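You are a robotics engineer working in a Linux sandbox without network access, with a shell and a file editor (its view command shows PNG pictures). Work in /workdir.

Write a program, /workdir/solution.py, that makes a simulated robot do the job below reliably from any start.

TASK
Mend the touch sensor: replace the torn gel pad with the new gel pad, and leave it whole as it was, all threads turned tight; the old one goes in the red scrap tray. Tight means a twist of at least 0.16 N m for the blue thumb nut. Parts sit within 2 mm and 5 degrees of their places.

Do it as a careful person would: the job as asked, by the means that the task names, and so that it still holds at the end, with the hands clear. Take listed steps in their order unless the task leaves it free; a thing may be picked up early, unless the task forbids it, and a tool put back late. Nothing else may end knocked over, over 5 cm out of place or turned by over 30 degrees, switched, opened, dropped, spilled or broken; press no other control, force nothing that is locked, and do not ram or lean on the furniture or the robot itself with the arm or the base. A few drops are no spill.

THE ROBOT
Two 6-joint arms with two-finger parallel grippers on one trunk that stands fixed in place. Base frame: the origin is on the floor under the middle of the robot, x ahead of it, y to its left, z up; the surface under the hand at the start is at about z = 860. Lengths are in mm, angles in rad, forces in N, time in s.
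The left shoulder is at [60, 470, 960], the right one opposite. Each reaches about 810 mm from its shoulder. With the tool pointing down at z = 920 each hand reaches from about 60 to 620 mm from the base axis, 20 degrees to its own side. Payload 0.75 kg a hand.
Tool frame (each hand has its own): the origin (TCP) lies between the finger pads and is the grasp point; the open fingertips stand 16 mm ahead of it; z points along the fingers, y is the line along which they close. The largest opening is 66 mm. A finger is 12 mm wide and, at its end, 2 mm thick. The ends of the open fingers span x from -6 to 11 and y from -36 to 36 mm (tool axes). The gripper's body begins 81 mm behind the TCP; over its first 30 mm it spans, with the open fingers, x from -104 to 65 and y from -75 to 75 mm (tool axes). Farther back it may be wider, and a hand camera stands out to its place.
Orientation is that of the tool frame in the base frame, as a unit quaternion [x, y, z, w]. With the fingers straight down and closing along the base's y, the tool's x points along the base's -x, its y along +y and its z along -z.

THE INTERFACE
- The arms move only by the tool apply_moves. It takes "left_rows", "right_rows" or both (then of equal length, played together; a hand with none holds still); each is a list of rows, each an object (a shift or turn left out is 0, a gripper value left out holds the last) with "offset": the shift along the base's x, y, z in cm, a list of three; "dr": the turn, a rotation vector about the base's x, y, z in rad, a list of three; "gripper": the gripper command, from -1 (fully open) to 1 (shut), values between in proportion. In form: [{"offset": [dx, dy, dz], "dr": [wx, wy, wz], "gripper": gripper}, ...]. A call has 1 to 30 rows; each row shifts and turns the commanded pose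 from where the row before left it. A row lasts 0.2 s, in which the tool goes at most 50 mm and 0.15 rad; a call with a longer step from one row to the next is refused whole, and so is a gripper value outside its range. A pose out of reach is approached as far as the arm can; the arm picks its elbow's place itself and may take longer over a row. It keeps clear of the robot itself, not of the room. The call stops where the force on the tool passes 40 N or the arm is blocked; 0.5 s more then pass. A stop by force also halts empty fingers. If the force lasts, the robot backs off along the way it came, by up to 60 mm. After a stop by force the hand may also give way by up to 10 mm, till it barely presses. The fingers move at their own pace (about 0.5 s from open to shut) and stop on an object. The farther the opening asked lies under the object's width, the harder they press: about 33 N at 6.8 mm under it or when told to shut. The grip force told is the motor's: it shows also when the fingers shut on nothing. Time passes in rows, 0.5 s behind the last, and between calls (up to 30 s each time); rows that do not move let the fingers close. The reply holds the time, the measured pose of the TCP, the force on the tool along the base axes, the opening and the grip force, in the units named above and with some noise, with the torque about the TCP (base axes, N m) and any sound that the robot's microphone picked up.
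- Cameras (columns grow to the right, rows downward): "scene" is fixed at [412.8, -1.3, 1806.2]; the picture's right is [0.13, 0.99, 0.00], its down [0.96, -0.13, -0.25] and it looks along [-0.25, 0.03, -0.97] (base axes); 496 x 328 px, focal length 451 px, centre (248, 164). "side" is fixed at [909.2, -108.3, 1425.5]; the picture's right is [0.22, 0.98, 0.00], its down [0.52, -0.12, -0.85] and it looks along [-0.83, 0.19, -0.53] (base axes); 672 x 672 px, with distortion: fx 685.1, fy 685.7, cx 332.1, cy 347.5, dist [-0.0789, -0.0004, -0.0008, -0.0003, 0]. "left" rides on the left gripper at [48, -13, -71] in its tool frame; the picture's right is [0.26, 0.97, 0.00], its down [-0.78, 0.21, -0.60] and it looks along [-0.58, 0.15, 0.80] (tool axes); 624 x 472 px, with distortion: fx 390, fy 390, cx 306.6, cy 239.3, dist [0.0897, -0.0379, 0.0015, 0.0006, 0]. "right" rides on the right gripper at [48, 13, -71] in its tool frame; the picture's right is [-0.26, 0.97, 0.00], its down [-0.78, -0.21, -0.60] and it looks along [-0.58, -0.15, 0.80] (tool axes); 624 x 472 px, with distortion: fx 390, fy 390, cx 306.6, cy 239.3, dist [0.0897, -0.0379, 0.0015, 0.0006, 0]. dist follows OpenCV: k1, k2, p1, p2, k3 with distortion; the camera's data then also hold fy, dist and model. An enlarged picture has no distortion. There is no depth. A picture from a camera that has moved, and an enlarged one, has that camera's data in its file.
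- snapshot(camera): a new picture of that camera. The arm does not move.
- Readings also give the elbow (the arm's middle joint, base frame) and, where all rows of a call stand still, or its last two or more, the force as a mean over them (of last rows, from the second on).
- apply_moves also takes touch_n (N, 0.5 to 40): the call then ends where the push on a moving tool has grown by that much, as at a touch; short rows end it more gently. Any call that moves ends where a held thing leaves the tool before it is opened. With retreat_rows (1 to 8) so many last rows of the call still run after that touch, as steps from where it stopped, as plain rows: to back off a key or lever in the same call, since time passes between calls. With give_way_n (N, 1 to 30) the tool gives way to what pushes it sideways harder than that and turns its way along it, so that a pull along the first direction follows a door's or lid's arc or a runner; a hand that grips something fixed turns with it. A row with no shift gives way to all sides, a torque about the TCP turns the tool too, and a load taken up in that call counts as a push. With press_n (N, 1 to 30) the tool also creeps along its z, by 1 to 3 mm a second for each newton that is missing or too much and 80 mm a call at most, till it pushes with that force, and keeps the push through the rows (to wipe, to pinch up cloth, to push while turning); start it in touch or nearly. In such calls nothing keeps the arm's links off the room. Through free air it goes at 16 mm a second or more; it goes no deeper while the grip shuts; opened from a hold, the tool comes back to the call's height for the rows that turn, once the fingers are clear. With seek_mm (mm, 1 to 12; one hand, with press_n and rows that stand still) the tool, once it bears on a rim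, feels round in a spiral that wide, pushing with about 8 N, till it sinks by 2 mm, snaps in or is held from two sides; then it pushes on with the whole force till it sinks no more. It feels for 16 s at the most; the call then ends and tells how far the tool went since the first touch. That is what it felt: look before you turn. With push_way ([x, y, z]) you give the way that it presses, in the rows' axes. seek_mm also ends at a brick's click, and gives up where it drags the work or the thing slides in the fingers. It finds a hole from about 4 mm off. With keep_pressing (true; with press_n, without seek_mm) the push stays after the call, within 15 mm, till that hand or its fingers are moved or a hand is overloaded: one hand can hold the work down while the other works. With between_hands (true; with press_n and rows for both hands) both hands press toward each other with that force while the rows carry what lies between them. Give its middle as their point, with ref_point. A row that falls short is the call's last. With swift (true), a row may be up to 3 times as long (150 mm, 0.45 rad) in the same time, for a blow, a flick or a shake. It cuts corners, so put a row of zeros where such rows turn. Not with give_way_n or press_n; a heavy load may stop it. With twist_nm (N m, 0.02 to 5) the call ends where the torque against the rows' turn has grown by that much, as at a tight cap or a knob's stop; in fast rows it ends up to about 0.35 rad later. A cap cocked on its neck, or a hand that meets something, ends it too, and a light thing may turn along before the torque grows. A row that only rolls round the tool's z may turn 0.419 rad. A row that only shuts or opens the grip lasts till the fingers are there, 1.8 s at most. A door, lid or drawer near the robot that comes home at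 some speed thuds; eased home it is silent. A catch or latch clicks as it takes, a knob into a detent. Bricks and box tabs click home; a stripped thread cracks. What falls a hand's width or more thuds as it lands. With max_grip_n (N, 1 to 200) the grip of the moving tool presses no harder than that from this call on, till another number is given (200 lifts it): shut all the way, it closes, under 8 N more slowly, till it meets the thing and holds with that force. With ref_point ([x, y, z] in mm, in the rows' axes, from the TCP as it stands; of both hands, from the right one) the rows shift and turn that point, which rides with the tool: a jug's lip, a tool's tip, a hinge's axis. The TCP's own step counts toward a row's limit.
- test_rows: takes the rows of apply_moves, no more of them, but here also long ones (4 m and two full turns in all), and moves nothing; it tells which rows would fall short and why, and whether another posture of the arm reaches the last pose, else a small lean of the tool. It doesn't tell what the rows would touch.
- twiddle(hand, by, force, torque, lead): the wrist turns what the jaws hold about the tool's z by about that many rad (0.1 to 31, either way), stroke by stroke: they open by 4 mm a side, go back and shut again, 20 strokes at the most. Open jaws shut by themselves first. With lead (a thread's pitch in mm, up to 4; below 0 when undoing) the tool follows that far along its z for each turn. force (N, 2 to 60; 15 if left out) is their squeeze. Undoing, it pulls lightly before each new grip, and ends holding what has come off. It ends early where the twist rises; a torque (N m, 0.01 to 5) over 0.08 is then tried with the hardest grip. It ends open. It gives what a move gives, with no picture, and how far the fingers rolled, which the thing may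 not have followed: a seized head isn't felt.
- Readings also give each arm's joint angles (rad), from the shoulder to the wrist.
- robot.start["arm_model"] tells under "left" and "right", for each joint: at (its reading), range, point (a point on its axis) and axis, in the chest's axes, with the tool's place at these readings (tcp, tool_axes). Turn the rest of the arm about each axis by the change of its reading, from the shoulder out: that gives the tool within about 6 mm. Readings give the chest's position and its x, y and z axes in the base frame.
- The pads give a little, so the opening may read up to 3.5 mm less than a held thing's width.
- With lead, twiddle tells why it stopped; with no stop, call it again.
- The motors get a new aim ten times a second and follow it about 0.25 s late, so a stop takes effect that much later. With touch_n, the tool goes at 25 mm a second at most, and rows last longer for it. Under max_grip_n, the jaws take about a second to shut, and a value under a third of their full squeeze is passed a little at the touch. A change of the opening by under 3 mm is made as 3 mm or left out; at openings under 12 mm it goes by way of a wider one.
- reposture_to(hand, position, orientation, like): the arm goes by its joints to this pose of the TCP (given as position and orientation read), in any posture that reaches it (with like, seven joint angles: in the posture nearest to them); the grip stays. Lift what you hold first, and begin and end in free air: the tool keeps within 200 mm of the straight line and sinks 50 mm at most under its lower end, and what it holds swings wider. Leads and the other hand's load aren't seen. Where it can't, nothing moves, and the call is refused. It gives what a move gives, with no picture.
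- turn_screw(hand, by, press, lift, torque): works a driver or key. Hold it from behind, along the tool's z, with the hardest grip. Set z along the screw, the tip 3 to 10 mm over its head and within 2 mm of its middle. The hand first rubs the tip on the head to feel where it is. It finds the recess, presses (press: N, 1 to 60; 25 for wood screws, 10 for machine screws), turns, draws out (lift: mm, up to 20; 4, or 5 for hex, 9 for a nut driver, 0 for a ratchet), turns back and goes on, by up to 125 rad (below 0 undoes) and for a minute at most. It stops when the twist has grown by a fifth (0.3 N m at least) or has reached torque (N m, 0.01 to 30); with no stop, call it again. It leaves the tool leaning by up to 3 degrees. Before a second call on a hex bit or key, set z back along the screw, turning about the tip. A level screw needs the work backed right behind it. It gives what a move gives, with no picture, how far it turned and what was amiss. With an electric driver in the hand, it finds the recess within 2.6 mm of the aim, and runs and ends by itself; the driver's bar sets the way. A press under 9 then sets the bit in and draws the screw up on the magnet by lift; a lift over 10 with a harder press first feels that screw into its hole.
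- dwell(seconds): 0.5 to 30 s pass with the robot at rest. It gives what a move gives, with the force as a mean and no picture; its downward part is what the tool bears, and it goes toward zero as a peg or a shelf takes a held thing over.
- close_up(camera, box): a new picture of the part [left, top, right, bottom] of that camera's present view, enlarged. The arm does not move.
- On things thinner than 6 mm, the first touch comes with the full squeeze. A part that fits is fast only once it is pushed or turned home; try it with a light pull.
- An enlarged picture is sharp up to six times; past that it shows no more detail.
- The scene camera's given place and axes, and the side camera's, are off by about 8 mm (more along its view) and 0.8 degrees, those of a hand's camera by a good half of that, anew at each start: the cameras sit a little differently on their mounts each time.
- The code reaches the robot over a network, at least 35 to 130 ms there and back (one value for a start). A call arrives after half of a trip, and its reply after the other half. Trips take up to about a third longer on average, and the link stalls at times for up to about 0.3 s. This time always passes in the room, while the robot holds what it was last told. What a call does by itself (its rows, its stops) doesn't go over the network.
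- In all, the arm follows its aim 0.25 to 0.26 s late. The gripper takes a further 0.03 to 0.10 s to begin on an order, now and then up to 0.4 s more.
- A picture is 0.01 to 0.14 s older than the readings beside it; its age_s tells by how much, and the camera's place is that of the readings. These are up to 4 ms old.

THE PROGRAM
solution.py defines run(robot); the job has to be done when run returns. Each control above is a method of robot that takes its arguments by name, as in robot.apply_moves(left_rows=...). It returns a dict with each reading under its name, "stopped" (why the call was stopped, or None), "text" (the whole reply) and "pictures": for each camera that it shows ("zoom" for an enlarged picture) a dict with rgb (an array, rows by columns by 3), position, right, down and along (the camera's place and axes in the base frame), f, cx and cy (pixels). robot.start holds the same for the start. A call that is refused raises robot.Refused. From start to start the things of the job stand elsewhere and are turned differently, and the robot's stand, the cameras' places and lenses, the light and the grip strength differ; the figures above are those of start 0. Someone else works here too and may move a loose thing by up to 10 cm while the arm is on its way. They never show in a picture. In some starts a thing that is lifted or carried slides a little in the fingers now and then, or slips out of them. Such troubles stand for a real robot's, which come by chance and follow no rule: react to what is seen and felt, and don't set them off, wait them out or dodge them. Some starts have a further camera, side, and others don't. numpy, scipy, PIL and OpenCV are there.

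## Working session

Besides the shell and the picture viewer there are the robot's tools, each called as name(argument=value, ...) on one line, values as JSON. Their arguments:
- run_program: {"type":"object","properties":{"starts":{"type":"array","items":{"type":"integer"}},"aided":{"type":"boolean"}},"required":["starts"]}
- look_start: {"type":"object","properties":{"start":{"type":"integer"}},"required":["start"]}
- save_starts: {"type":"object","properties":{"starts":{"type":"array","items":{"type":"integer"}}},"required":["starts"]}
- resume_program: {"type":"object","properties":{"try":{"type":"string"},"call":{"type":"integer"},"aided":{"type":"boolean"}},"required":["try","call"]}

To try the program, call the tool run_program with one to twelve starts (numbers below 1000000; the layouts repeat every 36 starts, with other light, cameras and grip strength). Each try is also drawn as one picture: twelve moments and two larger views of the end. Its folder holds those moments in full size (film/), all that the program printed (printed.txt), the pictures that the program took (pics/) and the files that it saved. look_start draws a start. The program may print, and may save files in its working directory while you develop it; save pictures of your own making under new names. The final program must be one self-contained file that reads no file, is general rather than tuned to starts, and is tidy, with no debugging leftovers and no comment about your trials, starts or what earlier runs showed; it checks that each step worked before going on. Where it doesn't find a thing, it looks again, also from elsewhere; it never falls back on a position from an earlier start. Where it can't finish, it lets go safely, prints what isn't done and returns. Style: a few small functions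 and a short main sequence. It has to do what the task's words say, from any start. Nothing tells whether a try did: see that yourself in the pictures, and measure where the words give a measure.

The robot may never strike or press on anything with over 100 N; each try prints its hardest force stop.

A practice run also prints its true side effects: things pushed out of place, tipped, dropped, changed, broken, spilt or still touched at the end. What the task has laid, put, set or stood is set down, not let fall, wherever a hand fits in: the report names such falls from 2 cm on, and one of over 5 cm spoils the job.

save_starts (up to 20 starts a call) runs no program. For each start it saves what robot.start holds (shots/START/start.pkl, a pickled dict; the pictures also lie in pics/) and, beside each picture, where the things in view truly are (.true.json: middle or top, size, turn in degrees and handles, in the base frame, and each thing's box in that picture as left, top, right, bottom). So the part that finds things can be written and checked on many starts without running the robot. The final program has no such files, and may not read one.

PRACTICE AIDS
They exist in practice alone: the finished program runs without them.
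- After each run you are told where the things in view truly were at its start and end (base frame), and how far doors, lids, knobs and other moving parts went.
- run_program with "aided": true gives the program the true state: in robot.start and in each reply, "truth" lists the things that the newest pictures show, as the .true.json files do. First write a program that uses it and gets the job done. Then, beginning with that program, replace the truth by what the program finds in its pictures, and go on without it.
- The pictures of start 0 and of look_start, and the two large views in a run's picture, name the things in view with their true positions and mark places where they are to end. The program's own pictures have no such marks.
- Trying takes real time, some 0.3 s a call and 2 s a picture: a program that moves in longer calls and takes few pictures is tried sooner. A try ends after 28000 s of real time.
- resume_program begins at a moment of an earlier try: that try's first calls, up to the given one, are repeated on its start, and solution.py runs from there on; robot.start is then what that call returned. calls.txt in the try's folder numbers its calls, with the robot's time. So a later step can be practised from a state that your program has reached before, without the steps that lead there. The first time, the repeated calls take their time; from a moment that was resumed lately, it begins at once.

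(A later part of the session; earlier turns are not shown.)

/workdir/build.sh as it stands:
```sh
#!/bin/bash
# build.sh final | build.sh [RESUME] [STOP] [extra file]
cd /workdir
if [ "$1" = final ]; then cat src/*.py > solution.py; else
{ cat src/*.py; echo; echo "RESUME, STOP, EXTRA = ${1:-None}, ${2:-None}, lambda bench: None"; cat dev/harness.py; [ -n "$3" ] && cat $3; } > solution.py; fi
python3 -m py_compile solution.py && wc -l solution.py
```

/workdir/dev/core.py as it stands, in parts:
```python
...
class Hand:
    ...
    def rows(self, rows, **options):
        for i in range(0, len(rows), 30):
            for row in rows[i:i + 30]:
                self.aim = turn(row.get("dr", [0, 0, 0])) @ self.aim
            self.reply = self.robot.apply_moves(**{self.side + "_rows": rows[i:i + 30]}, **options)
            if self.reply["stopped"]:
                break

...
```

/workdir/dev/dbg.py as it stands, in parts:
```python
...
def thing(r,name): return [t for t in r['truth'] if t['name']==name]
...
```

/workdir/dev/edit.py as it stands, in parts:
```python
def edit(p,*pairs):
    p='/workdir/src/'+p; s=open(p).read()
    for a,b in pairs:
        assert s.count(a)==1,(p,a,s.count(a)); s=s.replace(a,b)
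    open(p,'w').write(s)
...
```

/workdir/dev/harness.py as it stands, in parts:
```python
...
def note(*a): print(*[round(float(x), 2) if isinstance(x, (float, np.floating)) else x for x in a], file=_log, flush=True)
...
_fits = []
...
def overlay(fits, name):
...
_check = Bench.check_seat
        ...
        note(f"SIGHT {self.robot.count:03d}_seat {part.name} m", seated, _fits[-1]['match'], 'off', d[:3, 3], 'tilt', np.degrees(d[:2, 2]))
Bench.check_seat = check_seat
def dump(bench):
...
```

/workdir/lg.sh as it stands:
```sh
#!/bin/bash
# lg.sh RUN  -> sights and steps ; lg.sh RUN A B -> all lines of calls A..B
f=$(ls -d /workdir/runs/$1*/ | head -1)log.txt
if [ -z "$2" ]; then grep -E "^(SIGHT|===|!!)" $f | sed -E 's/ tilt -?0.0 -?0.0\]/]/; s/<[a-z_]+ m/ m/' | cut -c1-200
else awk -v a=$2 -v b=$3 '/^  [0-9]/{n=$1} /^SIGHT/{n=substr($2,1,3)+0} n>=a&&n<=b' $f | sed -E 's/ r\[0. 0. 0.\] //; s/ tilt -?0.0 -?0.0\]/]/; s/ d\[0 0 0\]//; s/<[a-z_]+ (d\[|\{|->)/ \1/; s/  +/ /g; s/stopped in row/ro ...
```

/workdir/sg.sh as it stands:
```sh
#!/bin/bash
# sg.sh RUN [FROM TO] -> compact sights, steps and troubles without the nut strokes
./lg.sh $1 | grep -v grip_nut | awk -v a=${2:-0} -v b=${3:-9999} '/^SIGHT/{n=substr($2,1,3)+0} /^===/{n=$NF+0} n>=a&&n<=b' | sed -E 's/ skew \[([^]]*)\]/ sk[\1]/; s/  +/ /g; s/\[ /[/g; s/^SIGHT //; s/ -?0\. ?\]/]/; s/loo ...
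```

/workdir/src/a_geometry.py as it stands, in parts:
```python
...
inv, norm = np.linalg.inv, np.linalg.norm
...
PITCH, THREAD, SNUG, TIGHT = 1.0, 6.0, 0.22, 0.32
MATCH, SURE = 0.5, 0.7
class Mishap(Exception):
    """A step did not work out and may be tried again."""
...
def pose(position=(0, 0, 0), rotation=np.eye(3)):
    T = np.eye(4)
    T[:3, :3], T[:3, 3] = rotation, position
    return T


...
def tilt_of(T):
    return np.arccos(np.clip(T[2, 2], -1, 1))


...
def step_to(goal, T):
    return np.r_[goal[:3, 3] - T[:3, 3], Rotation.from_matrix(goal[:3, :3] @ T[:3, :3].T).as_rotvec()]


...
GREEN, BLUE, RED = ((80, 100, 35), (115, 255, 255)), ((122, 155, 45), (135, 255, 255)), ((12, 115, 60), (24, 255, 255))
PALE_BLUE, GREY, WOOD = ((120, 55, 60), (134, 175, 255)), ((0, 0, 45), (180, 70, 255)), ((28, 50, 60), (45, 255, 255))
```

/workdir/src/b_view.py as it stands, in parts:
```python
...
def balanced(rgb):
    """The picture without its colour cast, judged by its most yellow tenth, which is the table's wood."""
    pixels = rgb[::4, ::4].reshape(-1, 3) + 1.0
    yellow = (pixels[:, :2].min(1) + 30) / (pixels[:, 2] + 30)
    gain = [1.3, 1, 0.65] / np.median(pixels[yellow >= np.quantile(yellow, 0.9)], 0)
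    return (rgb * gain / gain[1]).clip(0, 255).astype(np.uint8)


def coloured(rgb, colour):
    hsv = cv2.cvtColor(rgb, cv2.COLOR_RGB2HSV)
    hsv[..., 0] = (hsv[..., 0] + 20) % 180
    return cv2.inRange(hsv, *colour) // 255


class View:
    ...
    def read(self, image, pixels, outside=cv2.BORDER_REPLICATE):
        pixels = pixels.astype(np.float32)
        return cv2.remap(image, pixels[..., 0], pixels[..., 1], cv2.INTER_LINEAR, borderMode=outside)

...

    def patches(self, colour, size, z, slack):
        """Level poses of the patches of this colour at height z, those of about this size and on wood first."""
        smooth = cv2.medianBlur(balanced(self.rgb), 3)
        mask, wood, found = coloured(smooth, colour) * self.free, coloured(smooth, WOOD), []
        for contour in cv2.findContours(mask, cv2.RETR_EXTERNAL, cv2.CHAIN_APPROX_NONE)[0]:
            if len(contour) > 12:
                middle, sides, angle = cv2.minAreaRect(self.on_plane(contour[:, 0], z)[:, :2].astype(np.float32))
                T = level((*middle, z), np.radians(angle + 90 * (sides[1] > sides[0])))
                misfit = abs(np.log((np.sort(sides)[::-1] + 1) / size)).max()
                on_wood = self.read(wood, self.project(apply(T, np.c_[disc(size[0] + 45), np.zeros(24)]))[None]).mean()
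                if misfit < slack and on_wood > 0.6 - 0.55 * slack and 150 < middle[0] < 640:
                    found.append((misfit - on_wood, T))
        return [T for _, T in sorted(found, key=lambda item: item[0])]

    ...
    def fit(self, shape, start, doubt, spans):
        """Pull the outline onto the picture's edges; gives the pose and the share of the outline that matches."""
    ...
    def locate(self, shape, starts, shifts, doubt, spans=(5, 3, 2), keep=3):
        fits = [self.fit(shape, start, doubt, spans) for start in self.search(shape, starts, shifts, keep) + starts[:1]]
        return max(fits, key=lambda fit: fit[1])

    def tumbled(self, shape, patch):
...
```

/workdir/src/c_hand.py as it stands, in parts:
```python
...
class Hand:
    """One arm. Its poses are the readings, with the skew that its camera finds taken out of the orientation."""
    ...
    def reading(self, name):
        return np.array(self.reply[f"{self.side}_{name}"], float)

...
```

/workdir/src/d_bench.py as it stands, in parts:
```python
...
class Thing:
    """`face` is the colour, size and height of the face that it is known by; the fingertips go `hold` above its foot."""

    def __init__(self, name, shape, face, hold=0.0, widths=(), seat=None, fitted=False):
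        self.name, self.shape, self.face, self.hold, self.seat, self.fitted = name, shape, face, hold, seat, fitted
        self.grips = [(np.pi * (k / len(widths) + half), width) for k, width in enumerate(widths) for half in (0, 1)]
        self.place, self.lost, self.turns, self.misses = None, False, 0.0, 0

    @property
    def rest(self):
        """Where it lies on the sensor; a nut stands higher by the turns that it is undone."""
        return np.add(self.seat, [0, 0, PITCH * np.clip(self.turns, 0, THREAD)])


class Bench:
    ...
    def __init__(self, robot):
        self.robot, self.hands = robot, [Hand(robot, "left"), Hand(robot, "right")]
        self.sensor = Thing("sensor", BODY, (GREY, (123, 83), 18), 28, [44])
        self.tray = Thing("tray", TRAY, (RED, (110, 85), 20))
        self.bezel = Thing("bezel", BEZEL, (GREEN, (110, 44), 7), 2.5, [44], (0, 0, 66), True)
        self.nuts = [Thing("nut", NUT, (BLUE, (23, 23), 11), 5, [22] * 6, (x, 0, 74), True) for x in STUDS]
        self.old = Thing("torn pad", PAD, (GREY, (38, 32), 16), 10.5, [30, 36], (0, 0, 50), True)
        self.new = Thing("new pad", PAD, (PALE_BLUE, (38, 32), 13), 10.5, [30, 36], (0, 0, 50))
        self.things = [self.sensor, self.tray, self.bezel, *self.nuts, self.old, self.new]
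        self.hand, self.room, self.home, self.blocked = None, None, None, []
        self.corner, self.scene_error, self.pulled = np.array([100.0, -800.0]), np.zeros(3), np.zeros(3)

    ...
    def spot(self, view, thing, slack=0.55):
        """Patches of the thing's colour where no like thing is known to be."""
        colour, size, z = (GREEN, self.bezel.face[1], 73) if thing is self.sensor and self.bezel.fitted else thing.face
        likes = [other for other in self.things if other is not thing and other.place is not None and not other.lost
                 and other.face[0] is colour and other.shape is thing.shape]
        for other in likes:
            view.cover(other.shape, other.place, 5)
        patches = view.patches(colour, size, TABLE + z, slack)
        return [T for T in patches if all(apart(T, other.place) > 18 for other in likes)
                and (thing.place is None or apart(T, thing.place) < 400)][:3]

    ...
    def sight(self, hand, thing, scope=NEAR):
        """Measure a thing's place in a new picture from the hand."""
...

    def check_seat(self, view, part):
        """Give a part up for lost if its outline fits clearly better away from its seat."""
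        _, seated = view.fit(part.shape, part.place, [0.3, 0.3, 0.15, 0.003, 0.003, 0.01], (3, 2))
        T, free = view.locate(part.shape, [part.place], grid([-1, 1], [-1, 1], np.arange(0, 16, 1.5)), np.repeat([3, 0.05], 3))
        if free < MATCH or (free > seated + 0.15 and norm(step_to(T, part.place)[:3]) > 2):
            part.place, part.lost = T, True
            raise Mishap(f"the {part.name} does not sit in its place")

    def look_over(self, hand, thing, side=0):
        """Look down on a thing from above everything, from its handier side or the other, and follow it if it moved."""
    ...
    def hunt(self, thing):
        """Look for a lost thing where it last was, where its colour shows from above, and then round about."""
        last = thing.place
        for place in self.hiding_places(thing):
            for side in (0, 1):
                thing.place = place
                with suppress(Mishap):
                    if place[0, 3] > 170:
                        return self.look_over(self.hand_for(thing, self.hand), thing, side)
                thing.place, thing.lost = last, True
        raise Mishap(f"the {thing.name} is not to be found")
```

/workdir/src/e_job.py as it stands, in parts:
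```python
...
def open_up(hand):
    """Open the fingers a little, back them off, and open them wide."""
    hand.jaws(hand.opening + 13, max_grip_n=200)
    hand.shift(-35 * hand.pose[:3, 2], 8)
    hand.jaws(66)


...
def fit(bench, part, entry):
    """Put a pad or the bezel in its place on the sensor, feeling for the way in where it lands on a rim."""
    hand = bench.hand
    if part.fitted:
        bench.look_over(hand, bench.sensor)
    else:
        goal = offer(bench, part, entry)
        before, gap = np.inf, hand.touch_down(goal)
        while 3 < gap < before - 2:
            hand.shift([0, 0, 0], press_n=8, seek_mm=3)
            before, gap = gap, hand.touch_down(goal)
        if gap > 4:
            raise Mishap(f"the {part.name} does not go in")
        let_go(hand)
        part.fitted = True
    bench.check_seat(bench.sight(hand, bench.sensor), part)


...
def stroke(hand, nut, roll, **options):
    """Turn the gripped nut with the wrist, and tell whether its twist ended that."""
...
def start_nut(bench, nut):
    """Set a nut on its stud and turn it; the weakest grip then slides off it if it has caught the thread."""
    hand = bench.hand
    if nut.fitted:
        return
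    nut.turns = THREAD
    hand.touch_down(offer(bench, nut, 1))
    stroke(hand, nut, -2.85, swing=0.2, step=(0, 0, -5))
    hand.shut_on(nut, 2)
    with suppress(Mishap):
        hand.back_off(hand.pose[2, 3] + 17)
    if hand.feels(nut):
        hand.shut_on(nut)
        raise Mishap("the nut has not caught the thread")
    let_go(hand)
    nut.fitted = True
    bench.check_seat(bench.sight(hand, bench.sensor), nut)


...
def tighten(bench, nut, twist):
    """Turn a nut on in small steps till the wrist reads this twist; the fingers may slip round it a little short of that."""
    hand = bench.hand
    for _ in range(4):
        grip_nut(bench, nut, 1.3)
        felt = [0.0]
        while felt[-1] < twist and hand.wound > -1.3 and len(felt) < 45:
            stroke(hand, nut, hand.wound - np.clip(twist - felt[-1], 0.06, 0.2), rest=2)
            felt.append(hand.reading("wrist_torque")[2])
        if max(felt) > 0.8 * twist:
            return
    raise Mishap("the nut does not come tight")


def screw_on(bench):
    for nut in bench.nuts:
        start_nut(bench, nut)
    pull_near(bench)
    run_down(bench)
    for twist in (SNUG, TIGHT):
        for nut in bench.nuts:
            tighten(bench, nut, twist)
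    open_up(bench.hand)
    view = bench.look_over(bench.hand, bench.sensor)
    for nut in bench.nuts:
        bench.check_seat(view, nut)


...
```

```bash
cd /workdir && for r in 028_start118 028_start121 027_start99 027_start96; do echo "## $r"; ./sg.sh $r | grep -B1 -A4 "!! Tr" | cut -c1-150; done; echo; grep -B14 "does not go in" runs/028_start126/log.txt | sed -E 's/ r\[0. 0. 0.\] //; s/  +/ /g' | cut -c1-185
```

```text
## 028_start118
148_sensor look<pull_near m [0.88] [291.5 41.8 -0.1 yaw 59.5] moved [-0.1 -3.2 -0.1] sk[1.9 -1.8]
!! Trouble: the left hand stopped in row 5 (left hand): the held thing left the tool; the commanded pose is now the measured one
258_nut look<hunt m [0.92, 0.92, 0.99, 0.82] [263.4 158.3 -6.5 yaw 88.5 tilt -5.8 16.1] moved [-0.9 -8.2 -6.5] sk[1.4 -1.2]
!! cpu 4.7 before jaws<rr<take
262_nut look<rr m [0.74] [266.9 162.4 -5.6 yaw 92.7 tilt -6.6 12.8] moved [3.5 4.1 0.9] sk[1.4 -1.2]
266_nut rr<take m [0.0] [266.9 162.4 -5.6 yaw 92.7 tilt -6.6 12.8] moved [0. 0.] sk[1.4 -1.2 0. ]
!! Trouble: the nut is not where it was
276_nut look<rr m [0.0, 1.0, 0.44] [266.8 242.6 -3.4 yaw 47.2] moved [-0.1 80.2 2.2] sk[1.4 -1.2]
279_nut look<rr m [0.97] [264.3 239.4 -1.6 yaw 47.5] moved [-2.5 -3.2 1.8] sk[1.4 -1.2]
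283_nut rr<take m [0.99] [265.2 241.4 -0.1 yaw 43.6] moved [0.9 2. 1.5] sk[1.4 -1.2]
300_nut set_down<park m [1.0] [264.1 176.2 -0.3 yaw 65.0] moved [-1.6 -3.3 -0.1] sk[1.4 -1.2]
## 028_start121
353_torn_pad rr<take m [0.91] [352.2 20.9 1.8 yaw 172.2] moved [-0.8 3. 1.7] sk[-2.8 2.6]
!! Trouble: the right hand stopped in row 1 (right hand): the held thing left the tool; the commanded pose is now the measured one
374_torn_pad look<hunt m [0.9, 0.87, 0.89, 0.61, 0.76] [367.3 6.6 -0.3 yaw -1.2] moved [16.4 -13.4 -0.3] sk[-1.7 0.1]
!! cpu 11.4 before jaws<rr<take
378_torn_pad look<rr m [0.98] [365.7 6.7 -0.0 yaw 0.3] moved [-1.6 0.1 0.3] sk[-2.8 2.6]
383_torn_pad rr<take m [0.94] [365.5 9.9 1.4 yaw 0.5] moved [-0.2 3.2 1.4] sk[-2.8 2.6]
--
456_bezel rr<take m [0.99] [444.9 389.2 -0.9 yaw 168.5] moved [0.9 0.4 -0.3] sk[-1.7 0.2]
!! Trouble: the left hand stopped in row 10 (left hand): the held thing left the tool; the commanded pose is now the measured one
474_bezel look<hunt m [0.14] [384.7 186.7 0.0 yaw 0.0] moved [0. 0.] sk[-1.7 0.2 0. ]
477_bezel look<hunt m [0.2, 0.95, 0.95] [372.6 275.7 -2.2 yaw 10.0] moved [-12.1 89. -2.2] sk[-1.7 0.2]
479_bezel look<hunt m [1.0] [372.6 275.6 -1.6 yaw 10.3] moved [-0.1 -0.2 0.6] sk[-1.7 0.2]
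483_bezel look<rr m [1.0] [372.6 273.4 -1.7 yaw 10.2] moved [0. -2.2 -0.1] sk[-1.7 0.2]
## 027_start99
458_sensor offer<fit m [0.93, 0.9] [272.8 53.3 3.6 yaw 87.3] moved [-0.3 0.8] sk[3.6 1. -0. ] grip [0.1 0. 19.8] tilt [-2.5 0.3]
!! Trouble: the left hand stopped in row 1 (left hand): the held thing left the tool; the commanded pose is now the measured one
469_bezel look<hunt m [0.24, 0.32, 0.87] [271.6 52.6 67.5 yaw 88.1] moved [-1.2 -1.3 67.5] sk[3.6 1.]
473_bezel look<rr m [0.89] [270.9 52.3 66.4 yaw 88.3] moved [-0.7 -0.3 -1.1] sk[3.6 1.]
478_bezel rr<take m [0.85] [271.8 53.6 67.5 yaw 88.5] moved [1. 1.3 1.1] sk[3.6 1.]
489_sensor look<offer m [0.86, 0.86] [270.9 52.3 1.4 yaw 87.4] moved [-1.9 -0.9 -2.2] sk[3.5 1.4] grip [-1.4 0.1 23. ] tilt [-3.6 -0.4]
!! Trouble: the bezel has slid in the fingers
503_bezel set_down<park m [0.97] [384.1 225.5 0.8 yaw 142.7] moved [-0.5 0.4 -0.5] sk[3.5 1.4]
508_bezel look<rr m [0.96] [382.4 223.9 -1.4 yaw 141.7] moved [-1.6 -1.6 -2.2] sk[3.5 1.4]
513_bezel rr<take m [0.97] [383.7 225.2 0.6 yaw 142.7] moved [1.2 1.3 1.9] sk[3.5 1.4]
524_sensor look<offer m [0.92, 0.86] [270.7 52.3 1.2 yaw 87.4] moved [-0.2 -0. -0.2] sk[3.4 1.3] grip [-0.2 0.1 21.7] tilt [-1.5 0.4]
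## 027_start96
289_torn_pad set_down<scrap m [0.54, 0.65, 0.66] [470.7 -12.5 10.2 yaw 130.4 tilt -11.9 14.1] moved [0. 0.] sk[-1.7 -2.2 0. ]
!! Trouble: the torn pad is not where it was
!! cpu 8.2 before recover<attempt<run
295_torn_pad look<hunt m [0.66, 0.97, 0.66, 0.71] [468.5 -13.6 25.1 yaw 129.8 tilt -0.1 -3.2] moved [-2.2 -1.1 14.9] sk[-1.7 -2.2]
=== STEP 5 fit the new pad (call 295)
!! cpu 9.8 before jaws<rr<take

SIGHT 374_sensor offer<fit<attempt m [0.76, 0.98] [295.8 62.6 -0.7 yaw 113.1 tilt 0.0 0.0] moved [1.7 2.7 1.1] skew [-3. -0.7 0. ] grip [-0.4 -0.3 25.4] tilt [0.4 0.5]
 375 t467 l offer<fit<attempt d[0. 0. 0.] r[ 0. 0. -0.5] -> p[295.2 59. 94.9] z[1.9 3.4] q-0.06 f[-1.3 0.9 1.7] tz0.02 w28.9 g32.9 
 376 t468 l glide<offer<fit d[ 0.6 2.4 -8.8] -> p[295.3 60.5 84.7] z[1.8 3.6] q-0.07 f[ 0.7 -1.5 0.7] tz0.03 w28.9 g32.7 
 377 t469 l glide<offer<fit d[ 0.5 1.4 -4. ] -> p[295.2 61.8 80.1] z[1.8 3.8] q-0.07 f[ 1.3 -1.6 1.6] tz-0.01 w28.9 g33.0 
 378 t469 l glide<offer<fit d[ 0.6 0.5 -2.5] -> p[296. 62.7 77.2] z[1.8 3.8] q-0.07 f[ 0.8 -2.4 1.2] tz0.06 w28.9 g33.0 
SIGHT 379_sensor offer<fit<attempt m [0.74, 0.94] [295.9 62.8 -0.9 yaw 113.0 tilt 0.0 0.0] moved [ 0.1 0.2 -0.2] skew [-2.9 -0.7 0. ] grip [-0.4 -0.3 25.5] tilt [0.4 0.4]
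 380 t470 l offer<fit<attempt d[0. 0. 0.] r[ 0. 0. -0.2] -> p[296. 62.7 76.9] z[1.8 3.8] q-0.07 f[ 1.3 -2.1 1.5] tz0.01 w28.9 g33.1 
 381 t471 l glide<offer<fit d[ 0.1 -0.1 -5.1] -> p[296.3 61.8 73.5] z[1.8 3.5] q-0.07 f[-0.4 -0.2 2. ] tz-0.02 w28.9 g33.1 
 382 t472 l glide<offer<fit d[-0.1 0.5 -4. ] -> p[296.1 62.8 69.2] z[1.8 3.5] q-0.07 f[ 1.3 -0.6 1.7] tz0.06 w28.9 g33.3 
 383 t473 l glide<offer<fit d[ 0. -0.2 -2.5] -> p[296.4 62.5 66.8] z[1.8 3.5] q-0.07 f[ 0.6 -0.6 2.1] tz-0.01 w28.9 g33.1 
 384 t474 l touch_down<fit<attempt d[ 0. 0. -26.2]{'touch_n': 5} -> p[296.1 62.9 64.9] z[1.8 3.5] q-0.07 f[-0.9 2.7 0.1] tz-0.07 w28.9 g33.1 stopped in row 4 (left hand): the force on t
 385 t475 l touch_down<fit<attempt d[ 0. 0. -24.3]{'touch_n': 5} -> p[297.1 62.5 64.7] z[1.8 3.2] q-0.07 f[ 1.5 -3.6 4.2] tz0.04 w28.9 g32.1 stopped in row 4 (left hand): the force on t
 386 t493 l fit<attempt<run d[0. 0. 0.]{'press_n': 8, 'seek_mm': 3} -> p[296.5 62.3 64.3] z[2.4 3.8] q-0.04 f[ 0.9 1.4 14.3] tz0.13 w28.9 g33.1 the left tool went since the first touch:
 387 t494 l touch_down<fit<attempt d[ 0. 0. -23.7]{'touch_n': 5} -> p[296.2 62.3 64.4] z[2.5 3.5] q-0.05 f[-0.9 2. -0.3] tz-0.03 w28.9 g32.8 stopped in row 4 (left hand): the force on t
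!! Trouble: the new pad does not go in
```

```bash
cd /workdir && python3 - <<'E'
import sys; sys.path.insert(0,'dev')
from edit import *
edit('b_view.py',('''    def patches(self, colour, size, z, slack):
        """Level poses of the patches of this colour at height z, those of about this size and on wood first."""
        smooth = cv2.medianBlur(balanced(self.rgb), 3)
        mask, wood, found = coloured(smooth, colour) * self.free, coloured(smooth, WOOD), []
        for contour in cv2.findContours(mask, cv2.RETR_EXTERNAL, cv2.CHAIN_APPROX_NONE)[0]:
''','''    def patches(self, colours, size, z, slack):
        """Level poses of the patches of these colours at height z, those of about this size and on wood first."""
        smooth = cv2.medianBlur(balanced(self.rgb), 3)
        masks, wood, found = [coloured(smooth, colour) * self.free for colour in colours], coloured(smooth, WOOD), []
        for contour in sum((cv2.findContours(mask, cv2.RETR_EXTERNAL, cv2.CHAIN_APPROX_NONE)[0] for mask in masks), ()):
'''))
edit('d_bench.py',('`face` is the colour, size','`face` is the colours, size'),('(GREY, (123, 83), 18)','([GREY], (123, 83), 18)'),('(RED, (110, 85), 20)','([RED], (110, 85), 20)'),
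('(GREEN, (110, 44), 7)','([GREEN], (110, 44), 7)'),('(BLUE, (23, 23), 11)','([BLUE], (23, 23), 11)'),('(GREY, (38, 32), 16)','([GREY], (38, 32), 16)'),('(PALE_BLUE, (38, 32), 13)','([PALE_BLUE, GREY], (38, 32), 16)'),
('''        colour, size, z = (GREEN, self.bezel.face[1], 73) if thing is self.sensor and self.bezel.fitted else thing.face
        likes = [other for other in self.things if other is not thing and other.place is not None and not other.lost
                 and other.face[0] is colour and other.shape is thing.shape]
''','''        colours, size, z = (*self.bezel.face[:2], 73) if thing is self.sensor and self.bezel.fitted else thing.face
        likes = [other for other in self.things
                 if other.shape is thing.shape and other is not thing and other.place is not None and not other.lost]
'''),('view.patches(colour, size','view.patches(colours, size'),
('key=lambda fit: fit[1])\n        if match < (SURE','key=lambda fit: fit[1] - 0.1 * (tilt_of(fit[0]) > 0.1))\n        if match < (SURE'),
('''    def check_seat(self, view, part):
        """Give a part up for lost if its outline fits clearly better away from its seat."""
''','''    def check_seat(self, part):
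        """Give a part up for lost if its outline fits clearly better away from its seat."""
        view = self.sight(self.hand, self.sensor)
'''),
('norm(step_to(T, part.place)[:3]) > 2):','norm(step_to(T, part.place)[:3]) > (4 if part in self.nuts else 2)):'))
edit('e_job.py',('bench.check_seat(bench.sight(hand, bench.sensor), part)','bench.check_seat(part)'),('bench.check_seat(bench.sight(hand, bench.sensor), nut)','bench.check_seat(nut)'),
('''    stroke(hand, nut, -2.85, swing=0.2, step=(0, 0, -5))
''','''    with suppress(Mishap):
        stroke(hand, nut, -2.85, swing=0.2, step=(0, 0, -5))
'''),
('''            felt.append(hand.reading("wrist_torque")[2])
''','''            if hand.opening < 18.8:  # the nut is working its way out of the fingers
                break
            felt.append(hand.reading("wrist_torque")[2])
'''),
('''    for twist in (SNUG, TIGHT):
        for nut in bench.nuts:
            tighten(bench, nut, twist)
    open_up(bench.hand)
    view = bench.look_over(bench.hand, bench.sensor)
    for nut in bench.nuts:
        bench.check_seat(view, nut)
''','''    for nut in bench.nuts:
        tighten(bench, nut, SNUG)
    for nut in bench.nuts:
        tighten(bench, nut, TIGHT)
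        open_up(bench.hand)
        bench.check_seat(nut)
'''))
p='dev/harness.py'; s=open(p).read()
a=s.index('def check_seat'); b=s.index('Bench.check_seat = check_seat')
s=s[:a]+'''def check_seat(self, part):
    ok = False
    try: _check(self, part); ok = True
    finally:
        k = _fits[-1]
        if k['shape'] is part.shape:
            before = k['starts'][0]; seated = k['view'].fit(part.shape, before, [0.3, 0.3, 0.15, 0.003, 0.003, 0.01], (3, 2))[1]
            if not ok: overlay([k], f"{self.robot.count:03d}_seat_{part.name.replace(' ', '_')}")
            d = inv(before) @ k['T']; note(f"SIGHT {self.robot.count:03d}_seat {part.name} m", seated, k['match'], 'off', d[:3, 3], 'tilt', np.degrees(d[:2, 2]))
'''+s[b:]
open(p,'w').write(s)
E
sed -i "s/^F=.*/F={'bezel':([GREEN],(110,44),73),'scrap tray':([RED],(110,85),20),'gel pad':([PALE_BLUE,GREY],(38,32),16)}/" /tmp/t7.py; python3 /tmp/t7.py | tail -1; grep -h "shut_on<grip_nut" runs/028*/log.txt | grep -oE " w[0-9.]+" | sort | uniq -c | tr '\n' ' '
```

```text
1 {'bezel': [116, [], []], 'scrap tray': [94, [], []], 'gel pad': [113, ['3', '1046'], ['1044']]}
      4  w19.6       6  w19.7      26  w19.8      17  w19.9      39  w20.0       5  w20.1      10  w20.2      12  w20.3       7  w20.4      28  w20.5      29  w20.6      14  w20.7      28  w20.8      11  w20.9      29  w21.0      86  w21.1      38  w21.2      26  w21.3       3  w21.4 
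```

```bash
cd /workdir && cat > dev/x_drop.py <<'E'
_play, _drop = Hand.play, dict(rng=None, held=None, left=None, count=0, done=[])
def play(self, rows, **options):
    D = _drop
    if D['rng'] is None: D['rng'] = np.random.default_rng(int(abs(self.robot.start['left_position'][0] * 10 + self.robot.start['right_position'][1] * 1000)) + SEED)
    if self.held is None:
        if D['held'] and D['held'][0] is self: D['held'] = None
    elif D['held'] is None or D['held'][1] is not self.held:
        D['held'] = self, self.held
        p = {'nut': .45, 'bezel': .35, 'new pad': .6, 'torn pad': .4}[self.held.name] * (D['done'].count(self.held) == 0) * (D['count'] < 3)
        D['left'] = int(D['rng'].integers(1, 9)) if D['rng'].random() < p else None
    if self.held and D['left'] is not None and not options and 'offset' in rows[0]:
        D['left'] -= 1
        if D['left'] < 0:
            D['left'] = None; D['count'] += 1; D['done'].append(self.held); k = int(D['rng'].integers(0, len(rows) + 1))
            if k: _play(self, rows[:k])
            _play(self, [{'gripper': 1 - (self.opening + 6) / 33}]); _play(self, [{'gripper': 1}])
            raise Mishap(f"TEST DROP {self.held.name} at {self.pose[:3, 3] - [0, 0, 876]}")
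    return _play(self, rows, **options)
Hand.play = play
SEED = 0
E
./build.sh None None dev/x_drop.py
```

```text
1308 solution.py
```

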